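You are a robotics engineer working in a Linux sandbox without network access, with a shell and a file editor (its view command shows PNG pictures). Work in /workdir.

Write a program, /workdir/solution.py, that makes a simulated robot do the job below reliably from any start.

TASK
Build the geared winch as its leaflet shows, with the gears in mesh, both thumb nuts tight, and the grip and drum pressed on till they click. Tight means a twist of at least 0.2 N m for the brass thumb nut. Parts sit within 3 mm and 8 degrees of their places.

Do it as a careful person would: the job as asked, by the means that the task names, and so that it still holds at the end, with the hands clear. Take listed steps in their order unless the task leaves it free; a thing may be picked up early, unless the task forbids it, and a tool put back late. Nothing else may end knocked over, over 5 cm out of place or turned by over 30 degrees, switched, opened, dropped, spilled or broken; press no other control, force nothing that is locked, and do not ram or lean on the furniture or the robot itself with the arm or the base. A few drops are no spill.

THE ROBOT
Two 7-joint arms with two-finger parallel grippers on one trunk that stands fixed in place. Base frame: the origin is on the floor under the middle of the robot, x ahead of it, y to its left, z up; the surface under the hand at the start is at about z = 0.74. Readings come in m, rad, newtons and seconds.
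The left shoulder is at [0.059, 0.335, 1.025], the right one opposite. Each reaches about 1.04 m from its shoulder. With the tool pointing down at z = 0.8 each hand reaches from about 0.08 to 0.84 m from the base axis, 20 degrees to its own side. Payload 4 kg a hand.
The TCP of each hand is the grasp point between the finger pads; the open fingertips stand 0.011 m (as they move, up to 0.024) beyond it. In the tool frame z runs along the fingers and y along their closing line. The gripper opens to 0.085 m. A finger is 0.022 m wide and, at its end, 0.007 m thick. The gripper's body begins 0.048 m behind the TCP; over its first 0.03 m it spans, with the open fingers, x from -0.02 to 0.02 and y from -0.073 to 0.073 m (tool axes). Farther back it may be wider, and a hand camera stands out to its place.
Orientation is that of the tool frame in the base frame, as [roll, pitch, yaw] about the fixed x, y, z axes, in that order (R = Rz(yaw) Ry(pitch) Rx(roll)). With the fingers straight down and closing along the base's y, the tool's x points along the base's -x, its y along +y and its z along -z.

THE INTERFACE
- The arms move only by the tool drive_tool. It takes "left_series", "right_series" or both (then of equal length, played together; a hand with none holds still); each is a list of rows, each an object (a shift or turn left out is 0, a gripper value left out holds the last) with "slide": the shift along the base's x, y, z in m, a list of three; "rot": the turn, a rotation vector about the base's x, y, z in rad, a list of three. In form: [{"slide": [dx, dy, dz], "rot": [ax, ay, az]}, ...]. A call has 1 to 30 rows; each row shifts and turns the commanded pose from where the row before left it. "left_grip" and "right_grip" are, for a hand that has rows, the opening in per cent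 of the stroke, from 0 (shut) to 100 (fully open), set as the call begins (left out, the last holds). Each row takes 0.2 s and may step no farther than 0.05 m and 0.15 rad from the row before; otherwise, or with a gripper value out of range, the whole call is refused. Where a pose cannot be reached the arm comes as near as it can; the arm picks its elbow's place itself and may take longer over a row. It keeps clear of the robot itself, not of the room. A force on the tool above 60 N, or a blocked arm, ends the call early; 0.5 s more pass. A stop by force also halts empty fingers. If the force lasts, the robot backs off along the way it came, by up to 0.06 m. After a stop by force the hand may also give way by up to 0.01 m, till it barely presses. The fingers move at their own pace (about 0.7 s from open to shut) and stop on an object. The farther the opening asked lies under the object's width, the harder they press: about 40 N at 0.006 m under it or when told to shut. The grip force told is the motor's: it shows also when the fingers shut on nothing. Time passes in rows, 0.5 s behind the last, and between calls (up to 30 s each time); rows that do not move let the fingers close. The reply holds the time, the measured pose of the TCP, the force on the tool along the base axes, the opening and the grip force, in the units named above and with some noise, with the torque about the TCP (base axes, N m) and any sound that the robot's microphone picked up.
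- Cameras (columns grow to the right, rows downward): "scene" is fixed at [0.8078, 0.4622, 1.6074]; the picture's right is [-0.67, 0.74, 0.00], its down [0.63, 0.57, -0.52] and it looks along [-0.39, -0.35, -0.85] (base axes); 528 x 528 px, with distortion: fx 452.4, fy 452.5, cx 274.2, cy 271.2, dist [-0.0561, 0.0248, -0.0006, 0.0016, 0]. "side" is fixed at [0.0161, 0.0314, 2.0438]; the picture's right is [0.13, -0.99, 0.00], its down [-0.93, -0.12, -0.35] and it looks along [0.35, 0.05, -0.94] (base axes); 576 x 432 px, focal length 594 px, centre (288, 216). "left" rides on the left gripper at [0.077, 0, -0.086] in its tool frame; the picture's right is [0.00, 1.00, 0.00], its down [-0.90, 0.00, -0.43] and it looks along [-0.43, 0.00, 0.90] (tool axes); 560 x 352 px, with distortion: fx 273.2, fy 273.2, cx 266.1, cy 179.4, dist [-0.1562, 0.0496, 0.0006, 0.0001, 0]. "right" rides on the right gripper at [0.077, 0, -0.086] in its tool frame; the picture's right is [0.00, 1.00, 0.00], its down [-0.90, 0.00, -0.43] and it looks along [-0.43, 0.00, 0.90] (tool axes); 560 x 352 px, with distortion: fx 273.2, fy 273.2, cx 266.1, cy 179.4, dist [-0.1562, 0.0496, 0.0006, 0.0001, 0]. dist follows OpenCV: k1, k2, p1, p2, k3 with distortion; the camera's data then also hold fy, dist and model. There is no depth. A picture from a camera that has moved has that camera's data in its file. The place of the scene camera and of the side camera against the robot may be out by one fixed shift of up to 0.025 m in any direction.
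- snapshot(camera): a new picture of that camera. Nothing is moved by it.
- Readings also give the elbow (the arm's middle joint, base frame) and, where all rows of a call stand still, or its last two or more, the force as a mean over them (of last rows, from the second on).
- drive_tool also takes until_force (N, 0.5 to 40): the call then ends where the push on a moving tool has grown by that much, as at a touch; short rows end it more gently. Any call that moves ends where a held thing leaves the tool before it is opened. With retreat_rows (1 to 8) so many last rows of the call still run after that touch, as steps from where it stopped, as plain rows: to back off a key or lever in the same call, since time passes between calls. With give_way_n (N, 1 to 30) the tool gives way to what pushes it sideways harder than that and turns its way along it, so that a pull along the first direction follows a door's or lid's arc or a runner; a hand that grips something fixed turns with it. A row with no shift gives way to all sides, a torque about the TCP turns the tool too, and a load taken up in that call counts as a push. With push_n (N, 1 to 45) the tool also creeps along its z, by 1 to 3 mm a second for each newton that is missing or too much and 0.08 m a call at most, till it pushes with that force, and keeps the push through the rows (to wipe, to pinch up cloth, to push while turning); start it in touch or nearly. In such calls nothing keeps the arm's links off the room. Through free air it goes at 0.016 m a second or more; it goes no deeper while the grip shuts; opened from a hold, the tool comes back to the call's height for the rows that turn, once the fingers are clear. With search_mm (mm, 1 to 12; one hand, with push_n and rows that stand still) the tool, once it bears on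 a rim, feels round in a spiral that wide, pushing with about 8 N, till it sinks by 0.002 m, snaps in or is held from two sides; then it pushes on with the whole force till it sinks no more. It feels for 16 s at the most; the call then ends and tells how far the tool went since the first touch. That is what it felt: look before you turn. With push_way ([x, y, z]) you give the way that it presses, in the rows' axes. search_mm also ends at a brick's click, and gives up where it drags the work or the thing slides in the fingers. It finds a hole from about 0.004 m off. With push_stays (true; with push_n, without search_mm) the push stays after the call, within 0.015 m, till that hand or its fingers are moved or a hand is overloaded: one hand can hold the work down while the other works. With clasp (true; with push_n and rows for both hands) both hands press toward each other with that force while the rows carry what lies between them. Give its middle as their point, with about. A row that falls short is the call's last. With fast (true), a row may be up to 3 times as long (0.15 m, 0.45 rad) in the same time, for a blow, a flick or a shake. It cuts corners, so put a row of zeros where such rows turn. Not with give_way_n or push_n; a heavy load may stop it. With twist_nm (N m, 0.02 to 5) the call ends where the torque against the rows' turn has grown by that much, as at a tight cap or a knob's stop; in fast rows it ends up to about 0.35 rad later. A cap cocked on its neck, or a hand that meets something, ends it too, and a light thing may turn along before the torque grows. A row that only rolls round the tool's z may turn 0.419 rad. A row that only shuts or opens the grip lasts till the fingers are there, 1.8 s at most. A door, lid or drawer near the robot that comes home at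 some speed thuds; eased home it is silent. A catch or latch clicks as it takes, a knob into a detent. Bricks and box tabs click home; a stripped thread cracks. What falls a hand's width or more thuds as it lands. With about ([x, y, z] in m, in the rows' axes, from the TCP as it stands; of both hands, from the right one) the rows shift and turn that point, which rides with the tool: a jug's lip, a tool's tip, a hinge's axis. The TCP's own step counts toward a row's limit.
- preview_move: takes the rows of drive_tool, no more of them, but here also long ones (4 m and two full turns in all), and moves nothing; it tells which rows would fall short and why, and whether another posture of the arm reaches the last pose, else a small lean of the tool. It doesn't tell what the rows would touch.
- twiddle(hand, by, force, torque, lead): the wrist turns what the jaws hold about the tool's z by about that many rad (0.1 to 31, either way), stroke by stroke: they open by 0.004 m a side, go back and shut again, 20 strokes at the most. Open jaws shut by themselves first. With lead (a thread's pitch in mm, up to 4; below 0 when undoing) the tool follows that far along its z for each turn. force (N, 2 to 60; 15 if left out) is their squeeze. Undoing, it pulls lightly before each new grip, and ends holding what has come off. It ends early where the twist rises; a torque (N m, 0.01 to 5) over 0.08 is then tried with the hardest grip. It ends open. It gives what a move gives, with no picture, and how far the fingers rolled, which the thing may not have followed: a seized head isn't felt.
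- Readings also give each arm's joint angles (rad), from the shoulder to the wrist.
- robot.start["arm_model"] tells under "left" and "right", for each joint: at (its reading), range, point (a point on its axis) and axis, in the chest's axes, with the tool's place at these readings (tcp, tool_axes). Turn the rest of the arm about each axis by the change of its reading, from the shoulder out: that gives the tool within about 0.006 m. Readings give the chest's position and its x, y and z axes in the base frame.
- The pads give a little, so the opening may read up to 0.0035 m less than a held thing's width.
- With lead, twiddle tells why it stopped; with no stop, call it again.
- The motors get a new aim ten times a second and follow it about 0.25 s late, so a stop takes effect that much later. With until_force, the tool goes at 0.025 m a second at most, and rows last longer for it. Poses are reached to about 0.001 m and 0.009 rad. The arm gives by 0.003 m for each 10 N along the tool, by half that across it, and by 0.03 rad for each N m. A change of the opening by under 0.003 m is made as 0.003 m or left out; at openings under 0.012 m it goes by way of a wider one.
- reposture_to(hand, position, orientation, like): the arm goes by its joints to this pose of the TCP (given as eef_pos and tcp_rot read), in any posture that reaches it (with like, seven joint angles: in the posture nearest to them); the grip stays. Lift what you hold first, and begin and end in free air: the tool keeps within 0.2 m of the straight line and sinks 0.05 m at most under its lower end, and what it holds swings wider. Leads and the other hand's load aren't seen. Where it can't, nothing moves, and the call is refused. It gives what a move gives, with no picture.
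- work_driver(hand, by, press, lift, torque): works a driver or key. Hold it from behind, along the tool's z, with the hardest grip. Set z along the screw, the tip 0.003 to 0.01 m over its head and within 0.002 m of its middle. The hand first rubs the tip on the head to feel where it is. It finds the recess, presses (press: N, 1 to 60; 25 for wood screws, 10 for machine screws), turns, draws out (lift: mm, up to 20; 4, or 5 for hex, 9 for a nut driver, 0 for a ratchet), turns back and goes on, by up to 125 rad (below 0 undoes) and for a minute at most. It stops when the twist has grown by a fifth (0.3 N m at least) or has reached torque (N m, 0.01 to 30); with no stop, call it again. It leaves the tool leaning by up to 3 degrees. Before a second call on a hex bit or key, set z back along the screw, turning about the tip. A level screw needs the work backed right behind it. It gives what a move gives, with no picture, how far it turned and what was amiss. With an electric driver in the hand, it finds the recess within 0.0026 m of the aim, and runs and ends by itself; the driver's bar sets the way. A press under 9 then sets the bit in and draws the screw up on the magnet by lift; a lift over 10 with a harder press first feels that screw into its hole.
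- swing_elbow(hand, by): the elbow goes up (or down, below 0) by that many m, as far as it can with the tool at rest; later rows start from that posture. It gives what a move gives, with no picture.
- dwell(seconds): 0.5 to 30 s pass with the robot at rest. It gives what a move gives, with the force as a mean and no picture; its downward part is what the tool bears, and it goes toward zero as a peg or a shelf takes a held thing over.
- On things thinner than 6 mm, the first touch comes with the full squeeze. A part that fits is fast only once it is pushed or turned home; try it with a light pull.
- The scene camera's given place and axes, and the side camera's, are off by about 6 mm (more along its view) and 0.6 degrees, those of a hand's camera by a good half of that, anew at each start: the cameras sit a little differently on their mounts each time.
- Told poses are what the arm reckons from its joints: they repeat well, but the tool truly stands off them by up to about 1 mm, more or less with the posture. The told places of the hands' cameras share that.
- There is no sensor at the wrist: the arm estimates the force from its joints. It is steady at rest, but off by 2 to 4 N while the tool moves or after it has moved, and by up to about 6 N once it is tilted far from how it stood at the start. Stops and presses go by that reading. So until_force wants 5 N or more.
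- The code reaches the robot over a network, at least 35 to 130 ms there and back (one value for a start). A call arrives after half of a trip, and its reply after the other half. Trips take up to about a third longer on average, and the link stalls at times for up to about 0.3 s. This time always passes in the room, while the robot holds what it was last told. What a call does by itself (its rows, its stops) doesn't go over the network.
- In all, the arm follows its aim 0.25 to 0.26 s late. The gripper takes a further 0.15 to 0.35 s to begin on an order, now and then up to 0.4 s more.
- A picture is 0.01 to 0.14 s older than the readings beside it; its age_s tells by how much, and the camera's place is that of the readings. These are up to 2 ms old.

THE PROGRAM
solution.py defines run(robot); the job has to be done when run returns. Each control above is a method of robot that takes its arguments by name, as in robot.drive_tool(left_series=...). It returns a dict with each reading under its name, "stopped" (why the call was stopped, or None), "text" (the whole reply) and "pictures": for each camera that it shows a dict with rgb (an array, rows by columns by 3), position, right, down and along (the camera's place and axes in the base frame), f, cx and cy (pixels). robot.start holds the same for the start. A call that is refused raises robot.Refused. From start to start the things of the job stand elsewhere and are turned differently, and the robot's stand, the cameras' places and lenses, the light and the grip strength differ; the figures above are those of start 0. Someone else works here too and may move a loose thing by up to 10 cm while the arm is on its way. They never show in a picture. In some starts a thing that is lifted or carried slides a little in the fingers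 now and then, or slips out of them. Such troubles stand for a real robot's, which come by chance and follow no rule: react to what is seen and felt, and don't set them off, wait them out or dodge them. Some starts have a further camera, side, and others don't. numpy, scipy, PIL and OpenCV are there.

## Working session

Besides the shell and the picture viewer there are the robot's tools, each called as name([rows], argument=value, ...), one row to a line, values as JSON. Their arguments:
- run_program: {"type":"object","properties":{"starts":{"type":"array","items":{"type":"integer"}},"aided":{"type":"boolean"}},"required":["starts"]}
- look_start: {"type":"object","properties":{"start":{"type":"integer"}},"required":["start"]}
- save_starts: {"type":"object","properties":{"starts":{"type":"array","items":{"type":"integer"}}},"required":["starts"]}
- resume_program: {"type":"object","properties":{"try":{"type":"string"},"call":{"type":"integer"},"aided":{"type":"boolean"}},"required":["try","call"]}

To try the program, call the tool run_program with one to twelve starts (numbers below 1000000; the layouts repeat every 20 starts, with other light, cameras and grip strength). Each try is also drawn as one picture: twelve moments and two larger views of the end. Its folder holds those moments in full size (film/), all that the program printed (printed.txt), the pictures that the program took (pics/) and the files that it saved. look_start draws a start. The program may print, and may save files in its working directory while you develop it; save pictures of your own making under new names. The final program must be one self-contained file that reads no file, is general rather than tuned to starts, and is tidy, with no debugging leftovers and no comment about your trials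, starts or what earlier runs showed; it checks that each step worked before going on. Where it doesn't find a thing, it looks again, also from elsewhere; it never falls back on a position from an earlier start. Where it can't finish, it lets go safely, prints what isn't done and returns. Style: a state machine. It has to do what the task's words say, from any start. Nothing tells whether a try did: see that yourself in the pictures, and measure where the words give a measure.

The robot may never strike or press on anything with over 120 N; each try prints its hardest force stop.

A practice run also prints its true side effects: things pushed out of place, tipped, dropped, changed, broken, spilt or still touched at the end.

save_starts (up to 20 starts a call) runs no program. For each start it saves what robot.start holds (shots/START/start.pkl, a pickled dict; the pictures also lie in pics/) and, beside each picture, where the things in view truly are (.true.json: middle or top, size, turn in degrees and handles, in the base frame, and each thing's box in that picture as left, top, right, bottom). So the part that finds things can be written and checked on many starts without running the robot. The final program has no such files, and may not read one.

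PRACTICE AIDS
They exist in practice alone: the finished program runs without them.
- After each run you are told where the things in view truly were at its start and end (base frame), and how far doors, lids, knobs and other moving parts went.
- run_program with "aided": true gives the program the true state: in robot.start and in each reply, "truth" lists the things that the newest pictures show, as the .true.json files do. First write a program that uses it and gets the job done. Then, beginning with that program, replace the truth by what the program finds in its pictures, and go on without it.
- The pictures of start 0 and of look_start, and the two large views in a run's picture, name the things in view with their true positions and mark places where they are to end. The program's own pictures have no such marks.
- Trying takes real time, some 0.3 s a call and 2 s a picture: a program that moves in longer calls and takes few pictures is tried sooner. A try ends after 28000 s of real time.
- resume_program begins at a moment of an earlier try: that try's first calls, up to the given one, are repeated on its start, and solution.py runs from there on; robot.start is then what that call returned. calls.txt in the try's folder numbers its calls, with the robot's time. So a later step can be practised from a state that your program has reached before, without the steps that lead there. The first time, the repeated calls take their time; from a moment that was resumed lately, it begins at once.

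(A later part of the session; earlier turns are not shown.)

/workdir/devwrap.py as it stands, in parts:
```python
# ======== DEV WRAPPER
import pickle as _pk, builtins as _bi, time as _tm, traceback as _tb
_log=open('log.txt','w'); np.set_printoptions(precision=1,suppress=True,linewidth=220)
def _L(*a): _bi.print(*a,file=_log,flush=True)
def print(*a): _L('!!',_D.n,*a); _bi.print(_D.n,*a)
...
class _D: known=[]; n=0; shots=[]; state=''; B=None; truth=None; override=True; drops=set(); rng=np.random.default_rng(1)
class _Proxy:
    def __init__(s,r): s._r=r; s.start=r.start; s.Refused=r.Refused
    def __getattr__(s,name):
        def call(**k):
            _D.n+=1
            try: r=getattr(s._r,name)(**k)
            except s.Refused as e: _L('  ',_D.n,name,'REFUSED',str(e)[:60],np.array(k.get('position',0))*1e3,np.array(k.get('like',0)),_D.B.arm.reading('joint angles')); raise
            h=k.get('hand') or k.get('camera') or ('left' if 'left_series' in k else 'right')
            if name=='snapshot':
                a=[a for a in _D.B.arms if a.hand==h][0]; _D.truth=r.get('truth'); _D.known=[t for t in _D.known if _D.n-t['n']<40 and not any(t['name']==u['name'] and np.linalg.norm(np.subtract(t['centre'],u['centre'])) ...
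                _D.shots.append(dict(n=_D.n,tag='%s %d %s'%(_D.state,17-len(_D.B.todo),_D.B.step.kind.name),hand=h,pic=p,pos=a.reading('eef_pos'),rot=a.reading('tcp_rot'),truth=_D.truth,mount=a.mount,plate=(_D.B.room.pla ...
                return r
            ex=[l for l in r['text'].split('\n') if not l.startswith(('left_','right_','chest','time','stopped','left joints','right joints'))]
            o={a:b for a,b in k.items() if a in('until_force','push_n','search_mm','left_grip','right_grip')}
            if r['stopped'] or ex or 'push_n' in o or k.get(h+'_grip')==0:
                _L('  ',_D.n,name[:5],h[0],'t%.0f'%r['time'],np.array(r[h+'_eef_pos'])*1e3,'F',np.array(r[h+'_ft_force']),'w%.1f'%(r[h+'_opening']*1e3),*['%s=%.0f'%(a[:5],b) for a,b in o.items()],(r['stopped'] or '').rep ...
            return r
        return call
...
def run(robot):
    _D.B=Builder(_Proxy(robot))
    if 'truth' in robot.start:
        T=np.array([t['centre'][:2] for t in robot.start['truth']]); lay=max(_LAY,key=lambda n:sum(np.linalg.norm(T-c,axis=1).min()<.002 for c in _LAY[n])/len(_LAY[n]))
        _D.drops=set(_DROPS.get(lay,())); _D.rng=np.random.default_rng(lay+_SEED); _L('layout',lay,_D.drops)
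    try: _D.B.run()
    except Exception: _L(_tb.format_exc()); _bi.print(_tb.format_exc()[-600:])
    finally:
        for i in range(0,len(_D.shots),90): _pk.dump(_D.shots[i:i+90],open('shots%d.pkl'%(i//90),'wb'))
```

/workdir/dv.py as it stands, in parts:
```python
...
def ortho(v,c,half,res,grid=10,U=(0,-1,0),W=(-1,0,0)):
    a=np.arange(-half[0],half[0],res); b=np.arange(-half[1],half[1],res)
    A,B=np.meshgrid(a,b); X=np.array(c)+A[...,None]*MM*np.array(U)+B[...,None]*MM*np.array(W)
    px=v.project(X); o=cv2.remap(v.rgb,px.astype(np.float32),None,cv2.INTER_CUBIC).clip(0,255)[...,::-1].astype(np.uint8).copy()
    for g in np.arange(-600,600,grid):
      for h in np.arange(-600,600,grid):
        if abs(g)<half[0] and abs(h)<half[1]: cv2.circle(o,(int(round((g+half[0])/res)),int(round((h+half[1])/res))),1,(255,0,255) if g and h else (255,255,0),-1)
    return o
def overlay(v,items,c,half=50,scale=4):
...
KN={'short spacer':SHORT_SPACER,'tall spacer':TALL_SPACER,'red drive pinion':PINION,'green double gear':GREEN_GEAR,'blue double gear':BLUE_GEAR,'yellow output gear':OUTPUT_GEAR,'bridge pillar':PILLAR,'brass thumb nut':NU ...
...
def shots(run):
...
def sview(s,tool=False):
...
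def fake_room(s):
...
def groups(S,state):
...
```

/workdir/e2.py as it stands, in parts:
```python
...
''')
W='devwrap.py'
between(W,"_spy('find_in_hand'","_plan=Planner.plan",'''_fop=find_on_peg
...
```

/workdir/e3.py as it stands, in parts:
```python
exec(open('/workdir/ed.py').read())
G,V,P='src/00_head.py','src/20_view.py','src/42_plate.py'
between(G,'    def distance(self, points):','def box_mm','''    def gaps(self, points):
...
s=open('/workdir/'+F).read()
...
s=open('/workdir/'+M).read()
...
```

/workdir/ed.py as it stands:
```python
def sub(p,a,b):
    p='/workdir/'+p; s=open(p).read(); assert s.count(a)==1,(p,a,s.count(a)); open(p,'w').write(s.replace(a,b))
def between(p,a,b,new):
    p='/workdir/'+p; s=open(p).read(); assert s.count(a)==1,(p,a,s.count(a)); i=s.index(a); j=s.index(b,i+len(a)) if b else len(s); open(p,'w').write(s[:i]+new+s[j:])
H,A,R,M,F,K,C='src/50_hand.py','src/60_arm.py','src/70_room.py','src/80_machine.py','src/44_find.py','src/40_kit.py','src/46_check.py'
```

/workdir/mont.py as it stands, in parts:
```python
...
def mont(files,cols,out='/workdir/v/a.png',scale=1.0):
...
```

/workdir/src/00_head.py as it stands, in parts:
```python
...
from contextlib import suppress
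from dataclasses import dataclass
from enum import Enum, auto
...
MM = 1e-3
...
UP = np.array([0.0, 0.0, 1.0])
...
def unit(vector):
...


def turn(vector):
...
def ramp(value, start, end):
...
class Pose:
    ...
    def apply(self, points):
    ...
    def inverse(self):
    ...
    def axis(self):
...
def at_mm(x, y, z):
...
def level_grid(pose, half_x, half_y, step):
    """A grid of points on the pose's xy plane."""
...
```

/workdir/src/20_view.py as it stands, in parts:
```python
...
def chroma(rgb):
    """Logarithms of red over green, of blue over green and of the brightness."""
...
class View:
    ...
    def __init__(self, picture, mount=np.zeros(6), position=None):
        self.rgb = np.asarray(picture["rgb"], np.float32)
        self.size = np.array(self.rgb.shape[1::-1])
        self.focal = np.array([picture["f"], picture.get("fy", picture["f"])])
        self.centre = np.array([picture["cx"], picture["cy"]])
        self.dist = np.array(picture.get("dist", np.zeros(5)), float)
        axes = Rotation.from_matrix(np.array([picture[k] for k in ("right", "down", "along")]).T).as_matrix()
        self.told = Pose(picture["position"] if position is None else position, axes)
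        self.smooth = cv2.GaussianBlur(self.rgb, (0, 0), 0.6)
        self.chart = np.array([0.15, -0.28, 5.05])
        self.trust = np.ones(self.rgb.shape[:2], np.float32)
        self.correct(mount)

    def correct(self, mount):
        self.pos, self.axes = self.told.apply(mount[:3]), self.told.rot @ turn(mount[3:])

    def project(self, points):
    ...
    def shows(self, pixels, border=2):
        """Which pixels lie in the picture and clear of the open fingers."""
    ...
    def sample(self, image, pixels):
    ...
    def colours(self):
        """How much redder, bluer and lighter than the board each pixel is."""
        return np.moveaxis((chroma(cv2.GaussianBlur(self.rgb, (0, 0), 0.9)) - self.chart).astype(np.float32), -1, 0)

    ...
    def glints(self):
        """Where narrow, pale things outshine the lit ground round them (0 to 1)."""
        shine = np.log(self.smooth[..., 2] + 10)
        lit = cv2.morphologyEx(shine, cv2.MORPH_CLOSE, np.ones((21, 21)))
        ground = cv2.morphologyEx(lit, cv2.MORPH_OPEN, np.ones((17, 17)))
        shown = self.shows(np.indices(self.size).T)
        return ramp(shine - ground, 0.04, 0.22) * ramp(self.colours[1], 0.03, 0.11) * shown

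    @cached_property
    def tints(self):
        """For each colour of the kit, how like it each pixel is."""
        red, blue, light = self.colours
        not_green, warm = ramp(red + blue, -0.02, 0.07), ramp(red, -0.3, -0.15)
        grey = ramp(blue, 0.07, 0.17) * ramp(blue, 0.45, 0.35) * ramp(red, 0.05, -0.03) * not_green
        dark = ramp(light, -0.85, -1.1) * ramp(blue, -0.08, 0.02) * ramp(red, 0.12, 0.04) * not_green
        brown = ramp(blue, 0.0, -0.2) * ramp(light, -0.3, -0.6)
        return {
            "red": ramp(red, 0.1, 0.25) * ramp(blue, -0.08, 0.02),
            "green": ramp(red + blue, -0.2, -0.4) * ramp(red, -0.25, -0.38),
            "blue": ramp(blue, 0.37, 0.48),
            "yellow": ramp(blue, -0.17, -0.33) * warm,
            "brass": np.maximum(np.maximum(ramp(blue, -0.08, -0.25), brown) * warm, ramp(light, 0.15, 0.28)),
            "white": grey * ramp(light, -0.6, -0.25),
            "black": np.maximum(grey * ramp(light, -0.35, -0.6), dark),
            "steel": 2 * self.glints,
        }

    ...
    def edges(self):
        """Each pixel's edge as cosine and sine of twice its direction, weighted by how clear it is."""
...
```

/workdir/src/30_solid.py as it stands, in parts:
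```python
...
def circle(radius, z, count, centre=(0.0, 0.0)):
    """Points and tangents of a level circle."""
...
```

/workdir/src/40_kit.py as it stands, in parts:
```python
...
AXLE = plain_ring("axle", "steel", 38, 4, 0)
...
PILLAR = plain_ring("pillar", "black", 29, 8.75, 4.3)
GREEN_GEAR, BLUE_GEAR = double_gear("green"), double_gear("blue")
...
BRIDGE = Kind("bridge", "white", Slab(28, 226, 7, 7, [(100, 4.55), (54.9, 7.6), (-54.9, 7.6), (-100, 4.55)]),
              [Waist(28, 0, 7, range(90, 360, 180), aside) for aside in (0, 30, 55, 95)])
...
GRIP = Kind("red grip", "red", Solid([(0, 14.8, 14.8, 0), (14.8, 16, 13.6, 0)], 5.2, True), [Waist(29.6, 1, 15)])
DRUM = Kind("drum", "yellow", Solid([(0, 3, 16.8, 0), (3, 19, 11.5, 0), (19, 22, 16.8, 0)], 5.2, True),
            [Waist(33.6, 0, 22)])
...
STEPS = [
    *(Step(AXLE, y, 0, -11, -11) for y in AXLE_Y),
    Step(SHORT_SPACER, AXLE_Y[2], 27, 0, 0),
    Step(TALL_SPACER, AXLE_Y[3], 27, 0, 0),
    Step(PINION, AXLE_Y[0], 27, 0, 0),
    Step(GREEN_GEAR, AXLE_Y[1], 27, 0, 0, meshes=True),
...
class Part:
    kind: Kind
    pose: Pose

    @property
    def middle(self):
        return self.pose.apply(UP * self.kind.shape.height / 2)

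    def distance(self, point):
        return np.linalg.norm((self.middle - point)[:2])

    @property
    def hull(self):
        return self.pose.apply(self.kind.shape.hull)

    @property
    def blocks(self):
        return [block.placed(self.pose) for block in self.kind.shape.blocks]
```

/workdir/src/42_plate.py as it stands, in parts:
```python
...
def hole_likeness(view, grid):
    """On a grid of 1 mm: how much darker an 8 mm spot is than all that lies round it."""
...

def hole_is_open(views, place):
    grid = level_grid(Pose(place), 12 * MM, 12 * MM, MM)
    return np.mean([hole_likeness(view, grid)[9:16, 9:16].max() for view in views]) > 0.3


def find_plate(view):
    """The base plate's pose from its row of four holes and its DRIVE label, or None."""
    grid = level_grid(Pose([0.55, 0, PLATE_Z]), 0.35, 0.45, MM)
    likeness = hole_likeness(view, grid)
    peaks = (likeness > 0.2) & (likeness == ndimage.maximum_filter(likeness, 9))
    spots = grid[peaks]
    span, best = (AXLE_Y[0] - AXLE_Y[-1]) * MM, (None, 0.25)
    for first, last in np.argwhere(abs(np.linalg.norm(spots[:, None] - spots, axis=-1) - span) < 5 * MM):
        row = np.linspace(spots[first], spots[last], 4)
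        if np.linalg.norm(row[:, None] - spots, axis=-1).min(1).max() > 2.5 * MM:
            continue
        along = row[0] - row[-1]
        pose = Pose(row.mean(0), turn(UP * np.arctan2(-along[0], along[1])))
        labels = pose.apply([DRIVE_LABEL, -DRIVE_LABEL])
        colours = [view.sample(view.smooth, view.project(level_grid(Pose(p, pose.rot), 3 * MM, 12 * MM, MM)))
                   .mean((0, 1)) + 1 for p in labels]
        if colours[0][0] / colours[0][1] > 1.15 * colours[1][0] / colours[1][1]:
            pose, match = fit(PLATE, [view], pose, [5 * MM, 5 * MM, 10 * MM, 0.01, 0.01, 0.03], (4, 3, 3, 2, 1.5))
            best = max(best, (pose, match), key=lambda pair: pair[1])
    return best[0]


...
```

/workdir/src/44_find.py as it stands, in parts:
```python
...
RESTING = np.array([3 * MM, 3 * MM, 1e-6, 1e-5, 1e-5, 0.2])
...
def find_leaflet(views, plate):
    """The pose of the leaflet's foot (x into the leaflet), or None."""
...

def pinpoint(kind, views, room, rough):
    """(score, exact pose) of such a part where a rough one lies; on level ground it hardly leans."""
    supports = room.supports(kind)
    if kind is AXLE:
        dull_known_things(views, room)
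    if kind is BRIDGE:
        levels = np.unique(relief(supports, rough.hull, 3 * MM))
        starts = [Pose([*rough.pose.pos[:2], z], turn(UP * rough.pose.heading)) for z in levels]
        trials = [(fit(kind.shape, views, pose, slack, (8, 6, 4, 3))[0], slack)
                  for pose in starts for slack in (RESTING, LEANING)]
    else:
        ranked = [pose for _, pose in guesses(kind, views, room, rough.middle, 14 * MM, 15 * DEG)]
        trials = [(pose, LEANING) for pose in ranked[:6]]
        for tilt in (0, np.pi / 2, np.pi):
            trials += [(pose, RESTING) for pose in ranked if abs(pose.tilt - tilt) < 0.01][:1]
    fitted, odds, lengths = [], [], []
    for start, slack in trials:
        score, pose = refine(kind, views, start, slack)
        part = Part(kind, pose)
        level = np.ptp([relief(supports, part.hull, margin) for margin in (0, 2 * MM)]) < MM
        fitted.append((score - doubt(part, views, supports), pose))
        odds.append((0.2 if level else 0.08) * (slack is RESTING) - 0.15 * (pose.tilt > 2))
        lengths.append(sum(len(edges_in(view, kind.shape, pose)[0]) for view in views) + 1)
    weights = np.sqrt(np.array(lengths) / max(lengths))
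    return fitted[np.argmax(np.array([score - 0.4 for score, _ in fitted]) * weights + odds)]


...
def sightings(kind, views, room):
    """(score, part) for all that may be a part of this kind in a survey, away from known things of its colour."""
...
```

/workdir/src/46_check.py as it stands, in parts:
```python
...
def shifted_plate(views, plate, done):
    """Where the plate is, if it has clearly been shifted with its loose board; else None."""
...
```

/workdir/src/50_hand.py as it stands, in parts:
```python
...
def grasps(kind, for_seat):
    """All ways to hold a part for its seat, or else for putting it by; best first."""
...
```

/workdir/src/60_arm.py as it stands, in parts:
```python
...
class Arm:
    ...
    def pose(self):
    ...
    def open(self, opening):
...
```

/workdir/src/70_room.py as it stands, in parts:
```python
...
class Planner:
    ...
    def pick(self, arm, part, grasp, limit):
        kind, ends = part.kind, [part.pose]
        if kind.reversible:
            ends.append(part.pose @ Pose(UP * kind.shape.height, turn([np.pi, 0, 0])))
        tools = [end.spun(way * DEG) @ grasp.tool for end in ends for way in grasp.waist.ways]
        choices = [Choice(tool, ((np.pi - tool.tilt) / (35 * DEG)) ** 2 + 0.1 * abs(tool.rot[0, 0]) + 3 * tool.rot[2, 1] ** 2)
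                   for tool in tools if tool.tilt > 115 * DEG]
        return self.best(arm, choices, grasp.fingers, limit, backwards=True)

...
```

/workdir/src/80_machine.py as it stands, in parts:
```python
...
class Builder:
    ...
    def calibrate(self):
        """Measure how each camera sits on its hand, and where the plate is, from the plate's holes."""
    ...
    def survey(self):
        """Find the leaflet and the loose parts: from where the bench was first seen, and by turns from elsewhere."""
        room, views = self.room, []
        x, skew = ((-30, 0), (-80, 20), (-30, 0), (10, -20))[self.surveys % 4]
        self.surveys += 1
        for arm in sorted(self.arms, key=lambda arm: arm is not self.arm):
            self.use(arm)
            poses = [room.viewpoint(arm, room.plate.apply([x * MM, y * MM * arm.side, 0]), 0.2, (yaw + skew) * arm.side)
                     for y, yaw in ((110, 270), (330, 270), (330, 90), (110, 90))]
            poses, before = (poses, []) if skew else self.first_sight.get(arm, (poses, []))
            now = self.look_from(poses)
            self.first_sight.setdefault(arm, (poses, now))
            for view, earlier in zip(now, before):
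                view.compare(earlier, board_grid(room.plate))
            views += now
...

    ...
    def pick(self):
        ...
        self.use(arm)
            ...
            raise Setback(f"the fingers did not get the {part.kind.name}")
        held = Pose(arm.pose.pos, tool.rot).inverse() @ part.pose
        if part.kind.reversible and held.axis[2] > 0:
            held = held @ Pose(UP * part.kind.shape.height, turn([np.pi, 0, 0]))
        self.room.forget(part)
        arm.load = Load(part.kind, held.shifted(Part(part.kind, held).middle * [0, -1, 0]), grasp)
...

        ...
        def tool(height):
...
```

```bash
cd /workdir && cat > e1.py <<'EOF'
from ed import *
P='src/42_plate.py'
between(P,'def hole_is_open(views, place):','def find_plate','''def hole_in(view, face):
    """How clearly a hole shows at the origin of a face."""
    return hole_likeness(view, level_grid(face, 12 * MM, 12 * MM, MM))[9:16, 9:16].max()


def hole_is_open(views, place):
    return np.mean([hole_in(view, Pose(place)) for view in views]) > 0.3


''')
sub(K,'''    @property
    def hull(self):''','''    @property
    def flipped(self):
        """Its pose if it were turned end for end."""
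        return self.pose @ Pose(UP * self.kind.shape.height, turn([np.pi, 0, 0]))

    @property
    def hull(self):''')
sub(M,'''        held = Pose(arm.pose.pos, tool.rot).inverse() @ part.pose
        if part.kind.reversible and held.axis[2] > 0:
            held = held @ Pose(UP * part.kind.shape.height, turn([np.pi, 0, 0]))
''','''        upside_down = part.kind.reversible and part.pose.axis @ tool.axis > 0
        held = Pose(arm.pose.pos, tool.rot).inverse() @ (part.flipped if upside_down else part.pose)
''')
sub(R,'''        kind, ends = part.kind, [part.pose]
        if kind.reversible:
            ends.append(part.pose @ Pose(UP * kind.shape.height, turn([np.pi, 0, 0])))
''','''        ends = [part.pose, part.flipped] if part.kind.reversible else [part.pose]
''')
sub(F,' * (slack is RESTING) - 0.15 * (pose.tilt > 2))',' * (slack is RESTING))')
sub(F,'''    return fitted[np.argmax(np.array([score - 0.4 for score, _ in fitted]) * weights + odds)]
''','''    score, pose = fitted[np.argmax(np.array([score - 0.4 for score, _ in fitted]) * weights + odds)]
    return score, foot_by_bore(Part(kind, pose), views) if kind in (GRIP, DRUM) else pose
''')
sub(F,'def pinpoint(','''def foot_by_bore(part, views):
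    """The pose of a part whose ends look alike but for the bore in its foot."""
    def bore(pose):
        return max((hole_in(view, pose) for view in views if unit(pose.pos - view.pos) @ pose.axis > 0.35), default=0.12)

    return max(part.pose, part.flipped, key=bore)


def pinpoint(''')
EOF
PYTHONPATH=. python e1.py && cat t_reg.py && grep -h "pinpoint.*\(drum\|red grip\)" runs/01[0-7]*/log.txt | awk '$(NF>0)' | grep -E "(drum|grip) (0\.[6-9]|1\.)" | grep -vE "\] tilt [0-2] " | head; grep -lE "pinpoint.*(drum|grip) (0\.[6-9]|1\.).*\] tilt [1-9][0-9]" runs/01[0-7]*/log.txt
```

```text
# regression of identify on all LOCATE groups. usage: t_reg.py part nparts glob...
exec(open('/workdir/dv.py').read())
import os,time
runs=sorted(os.path.basename(p) for g in sys.argv[3:] for p in glob.glob('/workdir/runs/'+g))[int(sys.argv[1])::int(sys.argv[2])]
res={};rng=np.random.default_rng(0)
for run in runs:
    for g in groups(shots(run),'locate'):
        room,k=fake_room(g[0]); kind=STEPS[k].kind
        if kind is AXLE or len(g) not in(2,4) or not g[0]['truth']: continue
        V=[sview(s) for s in g]; aim=V[0].tool.apply(UP*0.09)
        T=[t for s in g for t in s['truth'] if t['name']==NK[kind]]
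        if not T: continue
        t=min(T,key=lambda t:np.linalg.norm((t['centre']-aim)[:2])); c=np.array(t['centre'])
        if np.linalg.norm((c-aim)[:2])>0.025: continue
        rot=turn(UP*(t['yaw']+90)*DEG) if kind is BRIDGE else np.eye(3)
        rough=Part(kind,Pose(c+[*rng.normal(0,.002,2),0]-UP*kind.shape.height/2,rot))
        for vs in [V[:2],V][:len(V)//2]:
            sc,p=pinpoint(kind,vs,room,rough); e=(Part(kind,p).middle-c)*1e3; tl=p.tilt/DEG
            dt=min(abs(tl-t['tilt']),abs(180-tl-t['tilt']) if kind.reversible or kind is BRIDGE else 99)
            res.setdefault(kind.name,[]).append(sc)
            if abs(e).max()>2.2 or dt>4 or sc<.55: print(run,g[0]['n'],kind.name[:12],len(vs),'%.2f'%sc,e.round(1),'%.0f/%d'%(tl,t['tilt']),flush=True)
print({k[:8]:(len(v),round(float(min(v)),2)) for k,v in res.items()})
    pinpoint 1.4s drum 0.63 [668.1 -15.  757. ] tilt 86 hd -0.6 
    pinpoint 1.2s drum 0.60 [422.5  77.  764.4] tilt 86 hd -0.6 
runs/017_start74/log.txt
runs/017_start75/log.txt
```

```bash
cd /workdir && cat > t_b.py <<'EOF'
from dv import *
S=shots('017_start73'); G=groups(S,'survey'); ims=[]
g0,g=G[0],G[1]
for q0,q in list(zip(g0,g)):
    v=sview(q); t=[t for t in q['truth'] if 'short' in t['name']]
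    if t and v.shows(v.project(np.array(t[0]['centre'])),15):
        c=t[0]['centre']; px=v.project(np.array(c)); print(q['n'],c,px)
        a=overlay(v,[],c,70,3); w=v.rgb; v.rgb=np.dstack([np.clip((v.colours[2]+1)*170,0,255)]*3).astype(np.float32); b=overlay(v,[],c,70,3)
        v.rgb=np.dstack([v.glints*255]*3).astype(np.float32); d=overlay(v,[],c,70,3)
        ims+=[a,b,d]
mont(ims,3)
EOF
python t_b.py
```

```text
234 [0.582, -0.035, 0.767] [278.607 215.892]
237 [0.582, -0.035, 0.767] [274.936 326.497]
244 [0.582, -0.035, 0.767] [247.298  16.307]
250 [0.582, -0.035, 0.767] [246.686 218.928]
253 [0.582, -0.035, 0.767] [251.009 328.21 ]
260 [0.582, -0.035, 0.767] [280.284  19.117]
```

View /workdir/v/a.png

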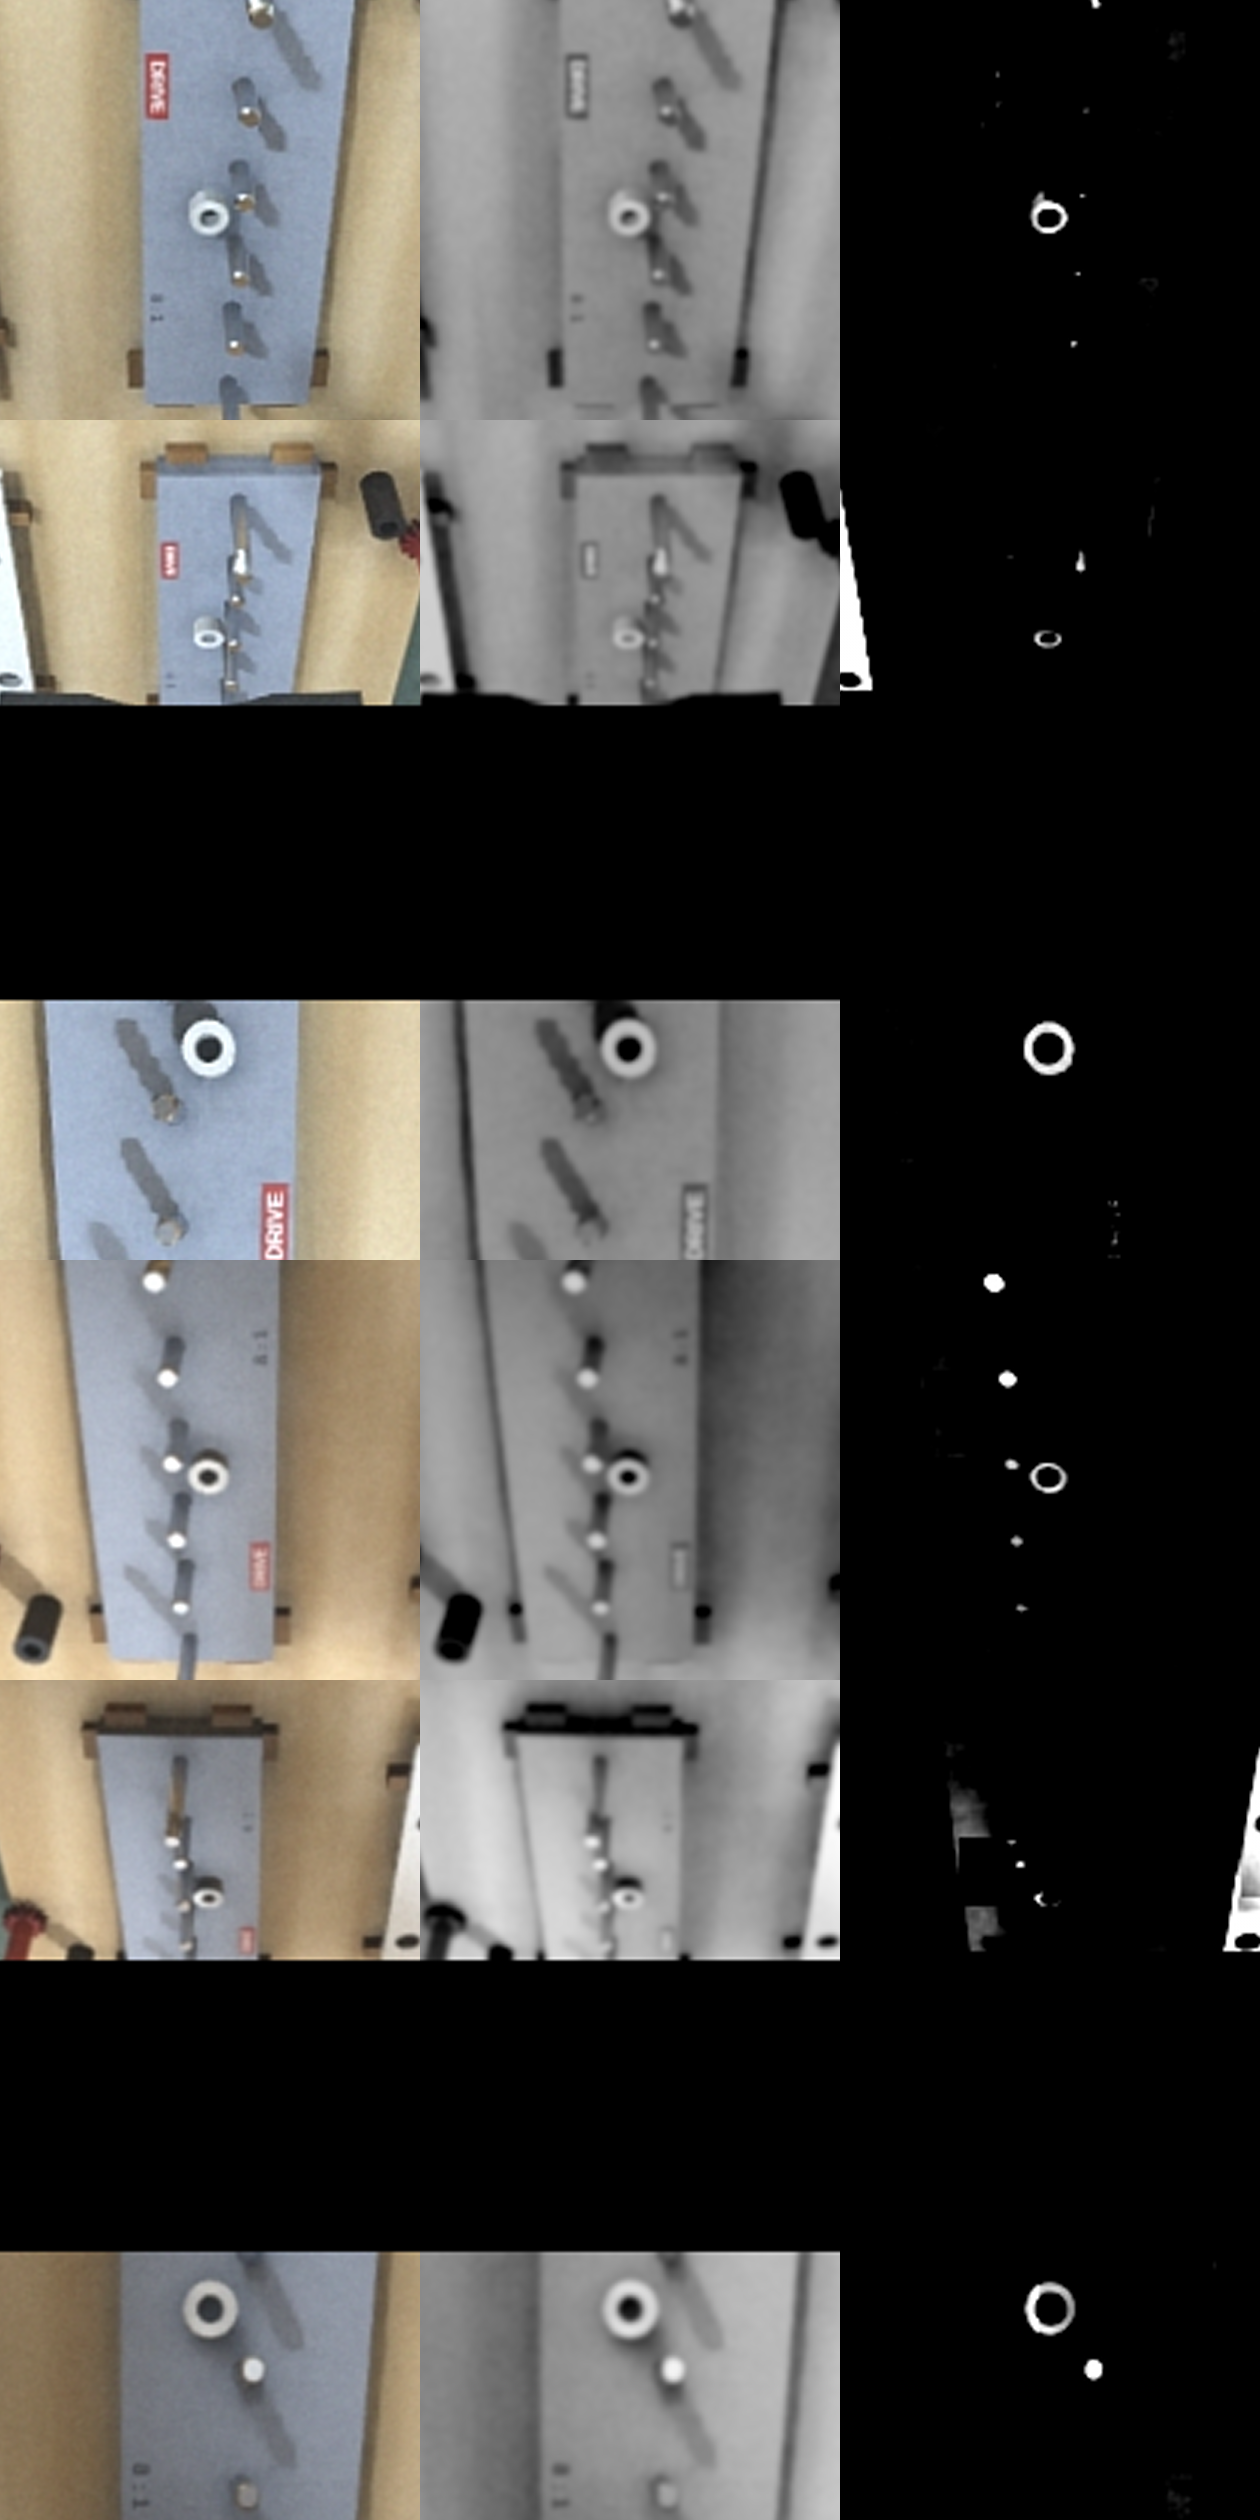

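```bash
cd /workdir && cat > t_b.py <<'EOF'
from dv import *
R={'plate':[],'spacer':[],'bridge':[],'pillar':[]}
for run in sorted(r.split('/')[-1] for a in sys.argv[1:] for r in glob.glob('runs/'+a)):
  S=shots(run); G=groups(S,'survey')
  if not G: continue
  for q in G[0]:
    v=sview(q); P=Pose(*q['plate']); C=np.moveaxis(v.colours,0,-1).copy()
    def add(n,pts):
        px=v.project(pts); ok=v.shows(px,6)
        if ok.mean()>.9: R[n].append(np.r_[np.median(v.sample(C,px[ok]),0),np.median(v.sample(v.glints.astype(np.float32),px[ok]))])
    add('plate',level_grid(P@at_mm(25,0,0),8*MM,60*MM,4*MM).reshape(-1,3))
    add('bridge',level_grid(P@at_mm(-130,0,2),8*MM,40*MM,4*MM).reshape(-1,3))
    for t in q['truth'] or []:
        if t['tilt']==0 and ('spacer' in t['name'] or 'pillar' in t['name']):
            k=KN[t['name']]; add(t['name'].split()[-1],circle(6*MM,k.shape.height/2,16)[0]+t['centre'])
for k,a in R.items(): print(k,len(a)); print(np.percentile(a,[1,10,50,90,99],axis=0).T)
EOF
python t_b.py '017*' '016*'
```

```text
plate 88
[[-0.188 -0.177 -0.167 -0.149 -0.139]
 [ 0.272  0.282  0.32   0.336  0.34 ]
 [-0.384 -0.281 -0.102  0.05   0.128]
 [ 0.     0.     0.     0.     0.   ]]
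spacer 119
[[-0.179 -0.155 -0.119 -0.095 -0.068]
 [ 0.155  0.181  0.219  0.245  0.262]
 [-0.083  0.067  0.201  0.29   0.412]
 [ 0.222  0.772  1.     1.     1.   ]]
bridge 49
[[-0.164 -0.15  -0.129 -0.107 -0.082]
 [ 0.174  0.19   0.238  0.25   0.281]
 [ 0.02   0.105  0.25   0.453  0.518]
 [ 0.     0.     1.     1.     1.   ]]
pillar 109
[[-0.159 -0.15  -0.122 -0.072 -0.036]
 [ 0.1    0.161  0.261  0.301  0.32 ]
 [-1.118 -0.969 -0.855 -0.759 -0.544]
 [ 0.     0.     0.     0.     0.   ]]
```

```bash
cd /workdir && sed -n 44,135p runs/017_start73/log.txt | grep -E "likeliest|pinpoint.*short|drive" | cut -c1-200 | head -30; cat t_neg.py; cat t_sur.py | head -30
```

```text
   215 drive l t375 [513.   84.6 774.2] F [-1.4  1.4  0.5] w15.6 left_=0 
    likeliest 0.0s 12 of 12; 0.58 [410. 279. 757.] err [-171.6  313.7  -10.3] tilt 0; 0.48 [412. 249. 758.] err [-170.   283.7   -9.1] tilt 0; 0.40 [411. 316. 757.] err [-170.8  351.3  -10.3] tilt 0; 
    pinpoint 0.6s short spacer 0.52 [407.5 253.  757.8] tilt 69 hd 2.2 err [-174.5  288.    -9.2] tilt 0
    pinpoint 1.2s short spacer 0.32 [406.6 257.6 756.7] tilt 90 hd 2.9 err [-175.4  292.6  -10.3] tilt 0
    likeliest 0.0s 12 of 12; 0.62 [483. 249. 757.] err [-98.8 284.1 -10.3] tilt 0; 0.44 [410. 276. 754.] err [-171.6  310.9  -13.5] tilt 0; 0.38 [410. 306. 757.] err [-172.4  340.9  -10.3] tilt 0; 0.3
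    pinpoint 0.5s short spacer 0.56 [406.6 290.1 756.7] tilt 90 hd 3.3 err [-175.4  325.1  -10.3] tilt 0
    pinpoint 1.0s short spacer 0.46 [408.7 297.9 756.7] tilt 90 hd 0.2 err [-173.3  332.9  -10.3] tilt 0
   330 drive l t610 [408.5 311.9 775.4] F [1.  1.9 1.2] w0.0 left_=0 
    likeliest 0.0s 12 of 12; 0.59 [481. 252. 757.] err [-101.2  286.9  -10.3] tilt 0; 0.59 [413. 276. 758.] err [-169.2  311.3   -9.1] tilt 0; 0.45 [411. 319. 757.] err [-170.8  354.5  -10.3] tilt 0; 
    pinpoint 0.6s short spacer 0.54 [406.2 290.3 756.7] tilt 90 hd -0.9 err [-175.8  325.3  -10.3] tilt 0
    pinpoint 1.2s short spacer 0.49 [406.7 294.5 756.7] tilt 90 hd 0.8 err [-175.3  329.5  -10.3] tilt 0
   386 drive l t730 [407.9 308.5 775.8] F [ 0.8  1.4 -0.5] w0.0 left_=0 
    likeliest 0.0s 12 of 12; 0.81 [480. 251. 757.] err [-101.6  286.1  -10.3] tilt 0; 0.67 [629.  70. 771.] err [ 46.7 104.8   3.7] tilt 0; 0.59 [630.  32. 771.] err [47.5 66.8  3.7] tilt 0; 0.57 [414
    pinpoint 109.0s short spacer 0.45 [629.8  70.3 756.7] tilt 90 hd -2.1 err [ 47.8 105.3 -10.3] tilt 0
    pinpoint 1.0s short spacer 0.41 [629.8  73.4 756.7] tilt 90 hd -2.9 err [ 47.8 108.4 -10.3] tilt 0
    likeliest 0.0s 12 of 12; 0.65 [481. 251. 757.] err [-101.2  286.1  -10.3] tilt 0; 0.59 [413. 276. 758.] err [-169.2  311.3   -9.1] tilt 0; 0.51 [411. 319. 757.] err [-170.8  354.5  -10.3] tilt 0; 
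    pinpoint 0.6s short spacer 0.57 [406.3 290.  756.7] tilt 90 hd 2.5 err [-175.7  325.   -10.3] tilt 0
    pinpoint 1.2s short spacer 0.52 [408.3 287.9 753.5] tilt 0 hd 0.0 err [-173.7  322.9  -13.5] tilt 0
   489 drive l t972 [408.3 287.8 774.4] F [0.9 1.  0.8] w0.0 left_=0 
    likeliest 0.0s 12 of 12; 0.72 [483. 249. 757.] err [-98.8 284.1 -10.3] tilt 0; 0.48 [410. 316. 758.] err [-171.6  350.9   -9.1] tilt 0; 0.41 [ 560. -139.  771.] err [ -21.7 -103.5    3.7] tilt 0; 
    pinpoint 0.6s short spacer 0.53 [411.2 308.2 757.5] tilt 73 hd -0.7 err [-170.8  343.2   -9.5] tilt 0
    pinpoint 1.2s short spacer 0.51 [406.8 295.4 756.7] tilt 90 hd -1.1 err [-175.2  330.4  -10.3] tilt 0
   545 drive l t1115 [406.5 309.6 775.4] F [-0.5  2.2  1.5] w0.0 left_=0 
exec(open('/workdir/dv.py').read())
res={}
for run in ('013_start40','013_start50','013_start51','013_start52','013_start44','013_start59'):
    for g in groups(shots(run),'inspect'):
        room,k=fake_room(g[0])
        if not 3<=k<16: continue
        V=[sview(s) for s in g[:2]]; st=STEPS[k+1]; seat=Pose(*g[0]['aplate'])@at_mm(0,st.y,st.rest)
        if all(v.inside(v.project(seat.pos),15) for v in V): res.setdefault(k+1,[]).append(round(float(find_on_peg(st,V,seat,(st.entry-st.rest+2)*MM)[0]),2))
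for k in sorted(res): print(k,STEPS[k].kind.name,sorted(res[k]))
exec(open('/workdir/dv.py').read())
import time
ims=[]
for s in STARTS[int(sys.argv[1])::2]:
    V,P=load(s); vs=[v for v in V if v.shot['tag']=='survey']; t0=time.time()
    L=find_leaflet(vs,P); lb=LEAFLET.placed(L)
    kinds=[st.kind for st in STEPS if st.kind is not AXLE]
    seen=sum((sightings(k,vs,P,lambda k,p:lb.distance(p[None])[0]<0.003) for k in dict.fromkeys(kinds)),[])
    out=''
    for p in likeliest(kinds,seen):
        T=[t for t in TT[s%20] if KN.get(t['name'],BRIDGE) is p.kind]
        d=min([p.distance(np.array(t['centre'])) for t in T],default=-0.001)
        out+=' %s:%d'%(p.kind.name[:5],d*1e3)+(' h%.0f'%(p.pose.heading/DEG) if p.kind is BRIDGE else '')
    vs=[v for v in V if 'rack' in v.shot['tag']]
    for sl in RACK_SLOTS:
        sc,p=pinpoint(AXLE,vs,P,Part(AXLE,P@sl)); out+='\n     %.2f %s %d'%(sc,((p.pos-(P@sl).pos)*1e3).round(1),p.tilt/DEG) if sc<0.6 or np.linalg.norm(p.pos-(P@sl).pos)>0.0015 else ''
    ims+=[overlay(v,[(AXLE.shape,P@sl) for sl in RACK_SLOTS],(P@RACK_SLOTS[1]).pos+[0,0.017,0.02],95,1.6) for v in vs]
    print(s,'%.0fs'%(time.time()-t0),((L.pos-P.pos)[:2]*1e3).round(),round(np.degrees(L.heading)),out,flush=True)
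mont(ims,6,'v/%s.png'%'ab'[int(sys.argv[1])])
```

```bash
cd /workdir && grep -hE "(pinpoint|identify|plan|find_on_peg|find_leaflet|likeliest|calibrate) [0-9]{2,}\.[0-9]s" runs/017*/log.txt | cut -c1-110 | head -20; grep -B3 "pinpoint 109" runs/017_start73/log.txt | cut -c1-100; for s in 72 73 74 75 76 77 78 79 80 81 82 83; do grep -E -B3 "(pinpoint|plan|find_on_peg|find_leaflet) [0-9]{2,}\.[0-9]s" runs/017_start$s/log.txt | grep -o "real[0-9]*" | tr '\n' ' '; echo $s; done; tail -3 runs/017_start82/log.txt | cut -c1-150; free -m
```

```text
    pinpoint 136.1s red pinion 0.79 [ 672.8 -198.3  774. ] tilt 0 hd 51.7 err [-0.2  0.7 -0. ] tilt 0
    identify 137.2s red pinion 2 views 0.79 
    identify 10.5s yellow output gear 4 views 1.03 
    pinpoint 109.0s short spacer 0.45 [629.8  70.3 756.7] tilt 90 hd -2.1 err [ 47.8 105.3 -10.3] tilt 0
    identify 109.6s short spacer 2 views 0.45 
    plan 138.1s left lean 0 tip [ 0. -0. 20.] open 26 cost 0.72 tooltilt 0
    pinpoint 146.8s blue double gear 1.19 [336.   83.6 754.5] tilt 16 hd 52.4 err [-0.   0.6 -0.5] tilt 16
    identify 146.8s blue double gear 4 views 1.19 
    plan 139.0s left None
    pinpoint 147.2s blue double gear 1.06 [ 481.1 -211.6  757.5] tilt 0 hd 27.2 err [0.1 0.4 0.5] tilt 0
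    identify 147.2s blue double gear 2 views 1.06 
    find_leaflet 0.5s [768.7  27.  740. ] 8
    likeliest 0.0s 12 of 12; 0.81 [480. 251. 757.] err [-101.6  286.1  -10.3] tilt 0; 0.67 [629.  70
419 LOCATE 4 short spacer t782 real825
    pinpoint 109.0s short spacer 0.45 [629.8  70.3 756.7] tilt 90 hd -2.1 err [ 47.8 105.3 -10.3] ti
real822 72
real825 73
74
real847 75
real861 76
77
78
real873 79
80
81
82
83
393 RECOVER 8 blue double gear t757 real826
395 SURVEY 8 blue double gear t759 real827
    find_leaflet 0.4s [829.1 -65.5 740. ] 2
               total        used        free      shared  buff/cache   available
Mem:            3984         363        2493          13        1359        3621
Swap:              0           0           0
```

```bash
cd /workdir && cat > e1.py <<'EOF'
from ed import *
V='src/20_view.py'
sub(V,'self.rgb = np.asarray(picture["rgb"], np.float32)','self.rgb = np.asarray(picture["rgb"])')
sub(V,'self.smooth = cv2.GaussianBlur(self.rgb, (0, 0), 0.6)','self.smooth = self.blurred(0.6)')
sub(V,'    def correct(self, mount):','''    def blurred(self, sigma):
        return cv2.GaussianBlur(self.rgb.astype(np.float32), (0, 0), sigma)

    def correct(self, mount):''')
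sub(V,'chroma(cv2.GaussianBlur(self.rgb, (0, 0), 0.9))','chroma(self.blurred(0.9))')
sub(V,'"white": grey * ramp(light, -0.6, -0.25),','"white": grey * ramp(light, -0.6, -0.25) * (1 - 0.8 * like_plate),')
sub(V,'        brown = ','        like_plate = ramp(blue - light / 5, 0.25, 0.3)\n        brown = ')
sub(M,'self.first_sight.setdefault(arm, (poses, now))','self.first_sight.setdefault(arm, (poses, [copy(view) for view in now]))')
sub('src/00_head.py','from dataclasses','from copy import copy\nfrom dataclasses')
sub('devwrap.py',"                return r\n            ex=","                if len(_D.shots)>=30: _flush()\n                return r\n            ex=")
sub('devwrap.py',"        for i in range(0,len(_D.shots),90): _pk.dump(_D.shots[i:i+90],open('shots%d.pkl'%(i//90),'wb'))","        _flush(); _L('maxrss',_rs.getrusage(0).ru_maxrss//1024)")
sub('devwrap.py',"class _Proxy:","def _flush(): _pk.dump(_D.shots,open('shots%04d.pkl'%_D.n,'wb')); _D.shots=[]\nclass _Proxy:")
sub('devwrap.py',"import pickle as _pk,","import resource as _rs, pickle as _pk,")
sub('dv.py',"o=cv2.remap(v.rgb,","o=cv2.remap(v.rgb.astype(np.float32),")
EOF
PYTHONPATH=. python e1.py && cat > t_b.py <<'EOF'
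from dv import *
import tracemalloc as tm, resource
S=shots('017_start74'); print('rss',resource.getrusage(0).ru_maxrss//1024)
tm.start()
def rep(n): c,p=tm.get_traced_memory(); print(n,c>>20,p>>20); tm.reset_peak()
g=groups(S,'calibrate')[0][:7]; V=[sview(q) for q in g]; rep('views')
P=Pose(*g[0]['plate']); find_plate(V[0]); rep('find_plate'); calibrate(V,P); rep('calibrate')
g=groups(S,'survey')[0]; V=[sview(q) for q in g]; room,k=fake_room(g[0]); rep('views'); print(find_leaflet(V,room.plate).pos); rep('leaflet')
print({k:v.dtype for k,v in V[0].tints.items()},V[0].edges.dtype)
for kind in (AXLE,PILLAR,BRIDGE,GREEN_GEAR): sightings(kind,V,room); rep(kind.name)
g=groups(S,'inspect 15')[0]; V=[sview(q) for q in g]; shifted_plate(V,P,STEPS[:15]); rep('shifted')
for kind in {s.kind for s in STEPS}: grasps(kind,True); grasps(kind,False)
rep('grasps')
EOF
python t_b.py; python -c "
import resource,numpy,cv2,scipy.ndimage,scipy.optimize,scipy.spatial.transform
print(resource.getrusage(0).ru_maxrss//1024)"
```

```text
rss 200
views 21 22
find_plate 21 103
calibrate 21 22
views 24 46
[0.681 0.074 0.74 ]
leaflet 96 109
{'red': dtype('float32'), 'green': dtype('float32'), 'blue': dtype('float32'), 'yellow': dtype('float32'), 'brass': dtype('float32'), 'white': dtype('float32'), 'black': dtype('float32'), 'steel': dtype('float32')} float32
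axle 104 130
pillar 108 136
bridge 108 124
green double gear 108 140
shifted 9 233
grasps 29 29
89
```

```bash
cd /workdir && sed -n 184,372p runs/017_start81/log.txt | grep -E "pinpoint.*nut|drive|!!|find_on" | cut -c1-170 | head -60; cat > t_b.py <<'EOF'
from dv import *
ims=[]
for run,lo,hi in (('017_start81',760,1080),):
  S=shots(run)
  for g in groups(S,'inspect')+groups(S,'locate'):
    if lo<g[0]['n']<hi:
        for q in g[:2]:
            v=sview(q); t=min([t for t in q['truth'] if 'nut' in t['name']] or [dict(centre=v.tool.apply(UP*.09))],key=lambda t:t['centre'][1]); ims.append(overlay(v,[],t['centre'],60,2.5)); print(q['n'],t['centre'],t.get('tilt'))
mont(ims,6)
EOF
python t_b.py
```

```text
!! 710 CARRY: the thumb nut has left the fingers
    pinpoint 1.3s thumb nut 1.08 [558.3 200.7 755.5] tilt 0 hd 0.0 err [-0.7  0.7  0.5] tilt 0
   758 drive l t1831 [558.2 200.4 774.8] F [1.6 0.3 0. ] w26.0 left_=0 
   765 drive l t1844 [494.2 -84.3 834.6] F [ 1.4 -0.6 -1.3] w26.0 until=8 stopped in row 5 (left hand): FELT
   766 drive l t1858 [484.  -87.7 831.8] F [ 3.6 -2.5  5.9] w26.0 push_=10 searc=4  the left tool went since the first touch: [-0.0107, -0.0034, -0.0004]
    find_on_peg 0.1s 0.23 d [ 0.8  0.8 -4. ] [495.6 -83.5 808. ] tilt 0 hd -0.4 err [10.6  4.5 -5. ] tilt 0
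!! 778 INSPECT: the thumb nut is not on its seat
    pinpoint 1.2s thumb nut 0.49 [483.6 -85.  804.9] tilt 0 hd -0.0 err [-1.4  3.  -8.1] tilt 0
    pinpoint 2.2s thumb nut 0.28 [482.8 -90.3 804.9] tilt 0 hd -0.0 err [-2.2 -2.3 -8.1] tilt 0
!! 825 LOCATE: the thumb nut is not where it was
    pinpoint 1.0s thumb nut 0.56 [486.2 -46.8 801.1] tilt 81 hd -2.4 err [  1.2  41.2 -11.9] tilt 0
    pinpoint 2.0s thumb nut 0.40 [486.  -47.9 801.1] tilt 90 hd -0.4 err [  1.   40.1 -11.9] tilt 0
!! 874 PICK: there is no way to take the thumb nut
    pinpoint 1.0s thumb nut 0.51 [301.6 368.2 753.4] tilt 113 hd 4.1 err [-186.4  256.2  -51.6] tilt 0
    pinpoint 2.1s thumb nut 0.42 [301.3 368.  752.7] tilt 113 hd 4.3 err [-186.7  256.   -52.3] tilt 0
!! 923 PICK: there is no way to take the thumb nut
    pinpoint 1.2s thumb nut 0.58 [300.1 304.3 752.1] tilt 66 hd -2.8 err [-187.9  192.3  -52.9] tilt 0
    pinpoint 2.1s thumb nut 0.29 [301.6 304.7 752.6] tilt 90 hd 2.2 err [-186.4  192.7  -52.4] tilt 0
!! 971 LOCATE: the thumb nut is not where it was
    pinpoint 1.2s thumb nut 0.60 [473.2  15.5 775.6] tilt 93 hd -1.2 err [-14.8 -96.5 -29.4] tilt 0
    pinpoint 2.4s thumb nut 0.27 [468.5  19.7 775.6] tilt 90 hd -1.4 err [-19.5 -92.3 -29.4] tilt 0
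!! 1018 LOCATE: the thumb nut is not where it was
    pinpoint 1.0s thumb nut 0.26 [346.7  94.7 761.6] tilt 90 hd 1.7 err [-141.3  -17.3  -43.4] tilt 0
    pinpoint 1.9s thumb nut 0.38 [350.2  94.5 761.5] tilt 89 hd -1.6 err [-137.8  -17.5  -43.5] tilt 0
   1073 drive l t2605 [343.8  83.4 782.2] F [-2.6 -1.2  1.2] w0.0 left_=0 
!! 1075 PICK: the fingers did not get the thumb nut
    pinpoint 1.1s thumb nut 0.63 [323.7 372.5 760.5] tilt 67 hd 6.0 err [-178.3  261.5  -44.5] tilt 0
    pinpoint 2.0s thumb nut 0.26 [321.4 374.4 755.5] tilt 0 hd -0.0 err [-180.6  263.4  -49.5] tilt 0
!! 1125 LOCATE: the thumb nut is not where it was
    pinpoint 1.1s thumb nut 0.28 [314.2 309.2 761.6] tilt 90 hd -2.2 err [-187.8  198.2  -43.4] tilt 0
    pinpoint 1.9s thumb nut 0.23 [319.5 301.8 755.5] tilt 0 hd 0.0 err [-182.5  190.8  -49.5] tilt 0
!! 1173 LOCATE: the thumb nut is not where it was
    pinpoint 1.2s thumb nut 0.58 [507.6 -53.7 811.9] tilt 86 hd -2.7 err [12.6 35.3 -1.1] tilt 0
    pinpoint 2.3s thumb nut 0.27 [495.7 -42.3 804.9] tilt 0 hd 0.0 err [ 0.7 46.7 -8.1] tilt 0
!! 1220 LOCATE: the thumb nut is not where it was
    pinpoint 1.2s thumb nut 0.51 [489.2  60.3 810.5] tilt 99 hd -2.4 err [-12.8 -50.7   5.5] tilt 0
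    pinpoint 2.0s thumb nut 0.21 [487.8  73.4 811.1] tilt 90 hd -3.8 err [-14.2 -37.6   6.1] tilt 0
!! 1269 LOCATE: the thumb nut is not where it was
    pinpoint 1.1s thumb nut 0.37 [492.2 -88.2 817.5] tilt 0 hd 0.0 err [-2.8  0.8  4.5] tilt 0
    pinpoint 2.1s thumb nut 0.53 [492.4 -88.4 817.5] tilt 0 hd -0.0 err [-2.6  0.6  4.5] tilt 0
   1321 drive r t3168 [494.3 -88.9 838.6] F [3.7 0.6 0.2] w24.8 right=0 
   1327 drive r t3176 [494.9 -83.9 842.9] F [1.4 0.1 1. ] w24.8 until=8 stopped in row 4 (right hand): FELT
   1328 drive r t3189 [495.6 -87.9 838.2] F [ 1.  -0.8  1. ] w24.8 push_=10 searc=4 stopped in row 5 (right hand): it sank and bears again, or is held from two sides the 
   1329 drive r t3190 [495.6 -88.  838.2] F [ 1.2  0.  -0.6] w24.8 until=8 stopped in row 4 (right hand): FELT
!! 1329 LOWER: the thumb nut does not go down
774 [0.485, -0.088, 0.813] 0
778 [0.485, -0.088, 0.813] 0
813 [0.485, -0.088, 0.813] 0
817 [0.485, -0.088, 0.813] 0
862 [0.485, -0.088, 0.813] 0
866 [0.485, -0.088, 0.813] 0
911 [0.485, -0.088, 0.813] 0
915 [0.485, -0.088, 0.813] 0
959 [0.485, -0.088, 0.813] 0
963 [0.485, -0.088, 0.813] 0
1006 [0.485, -0.088, 0.813] 0
1010 [0.485, -0.088, 0.813] 0
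1055 [0.485, -0.088, 0.813] 0
1059 [0.485, -0.088, 0.813] 0
```

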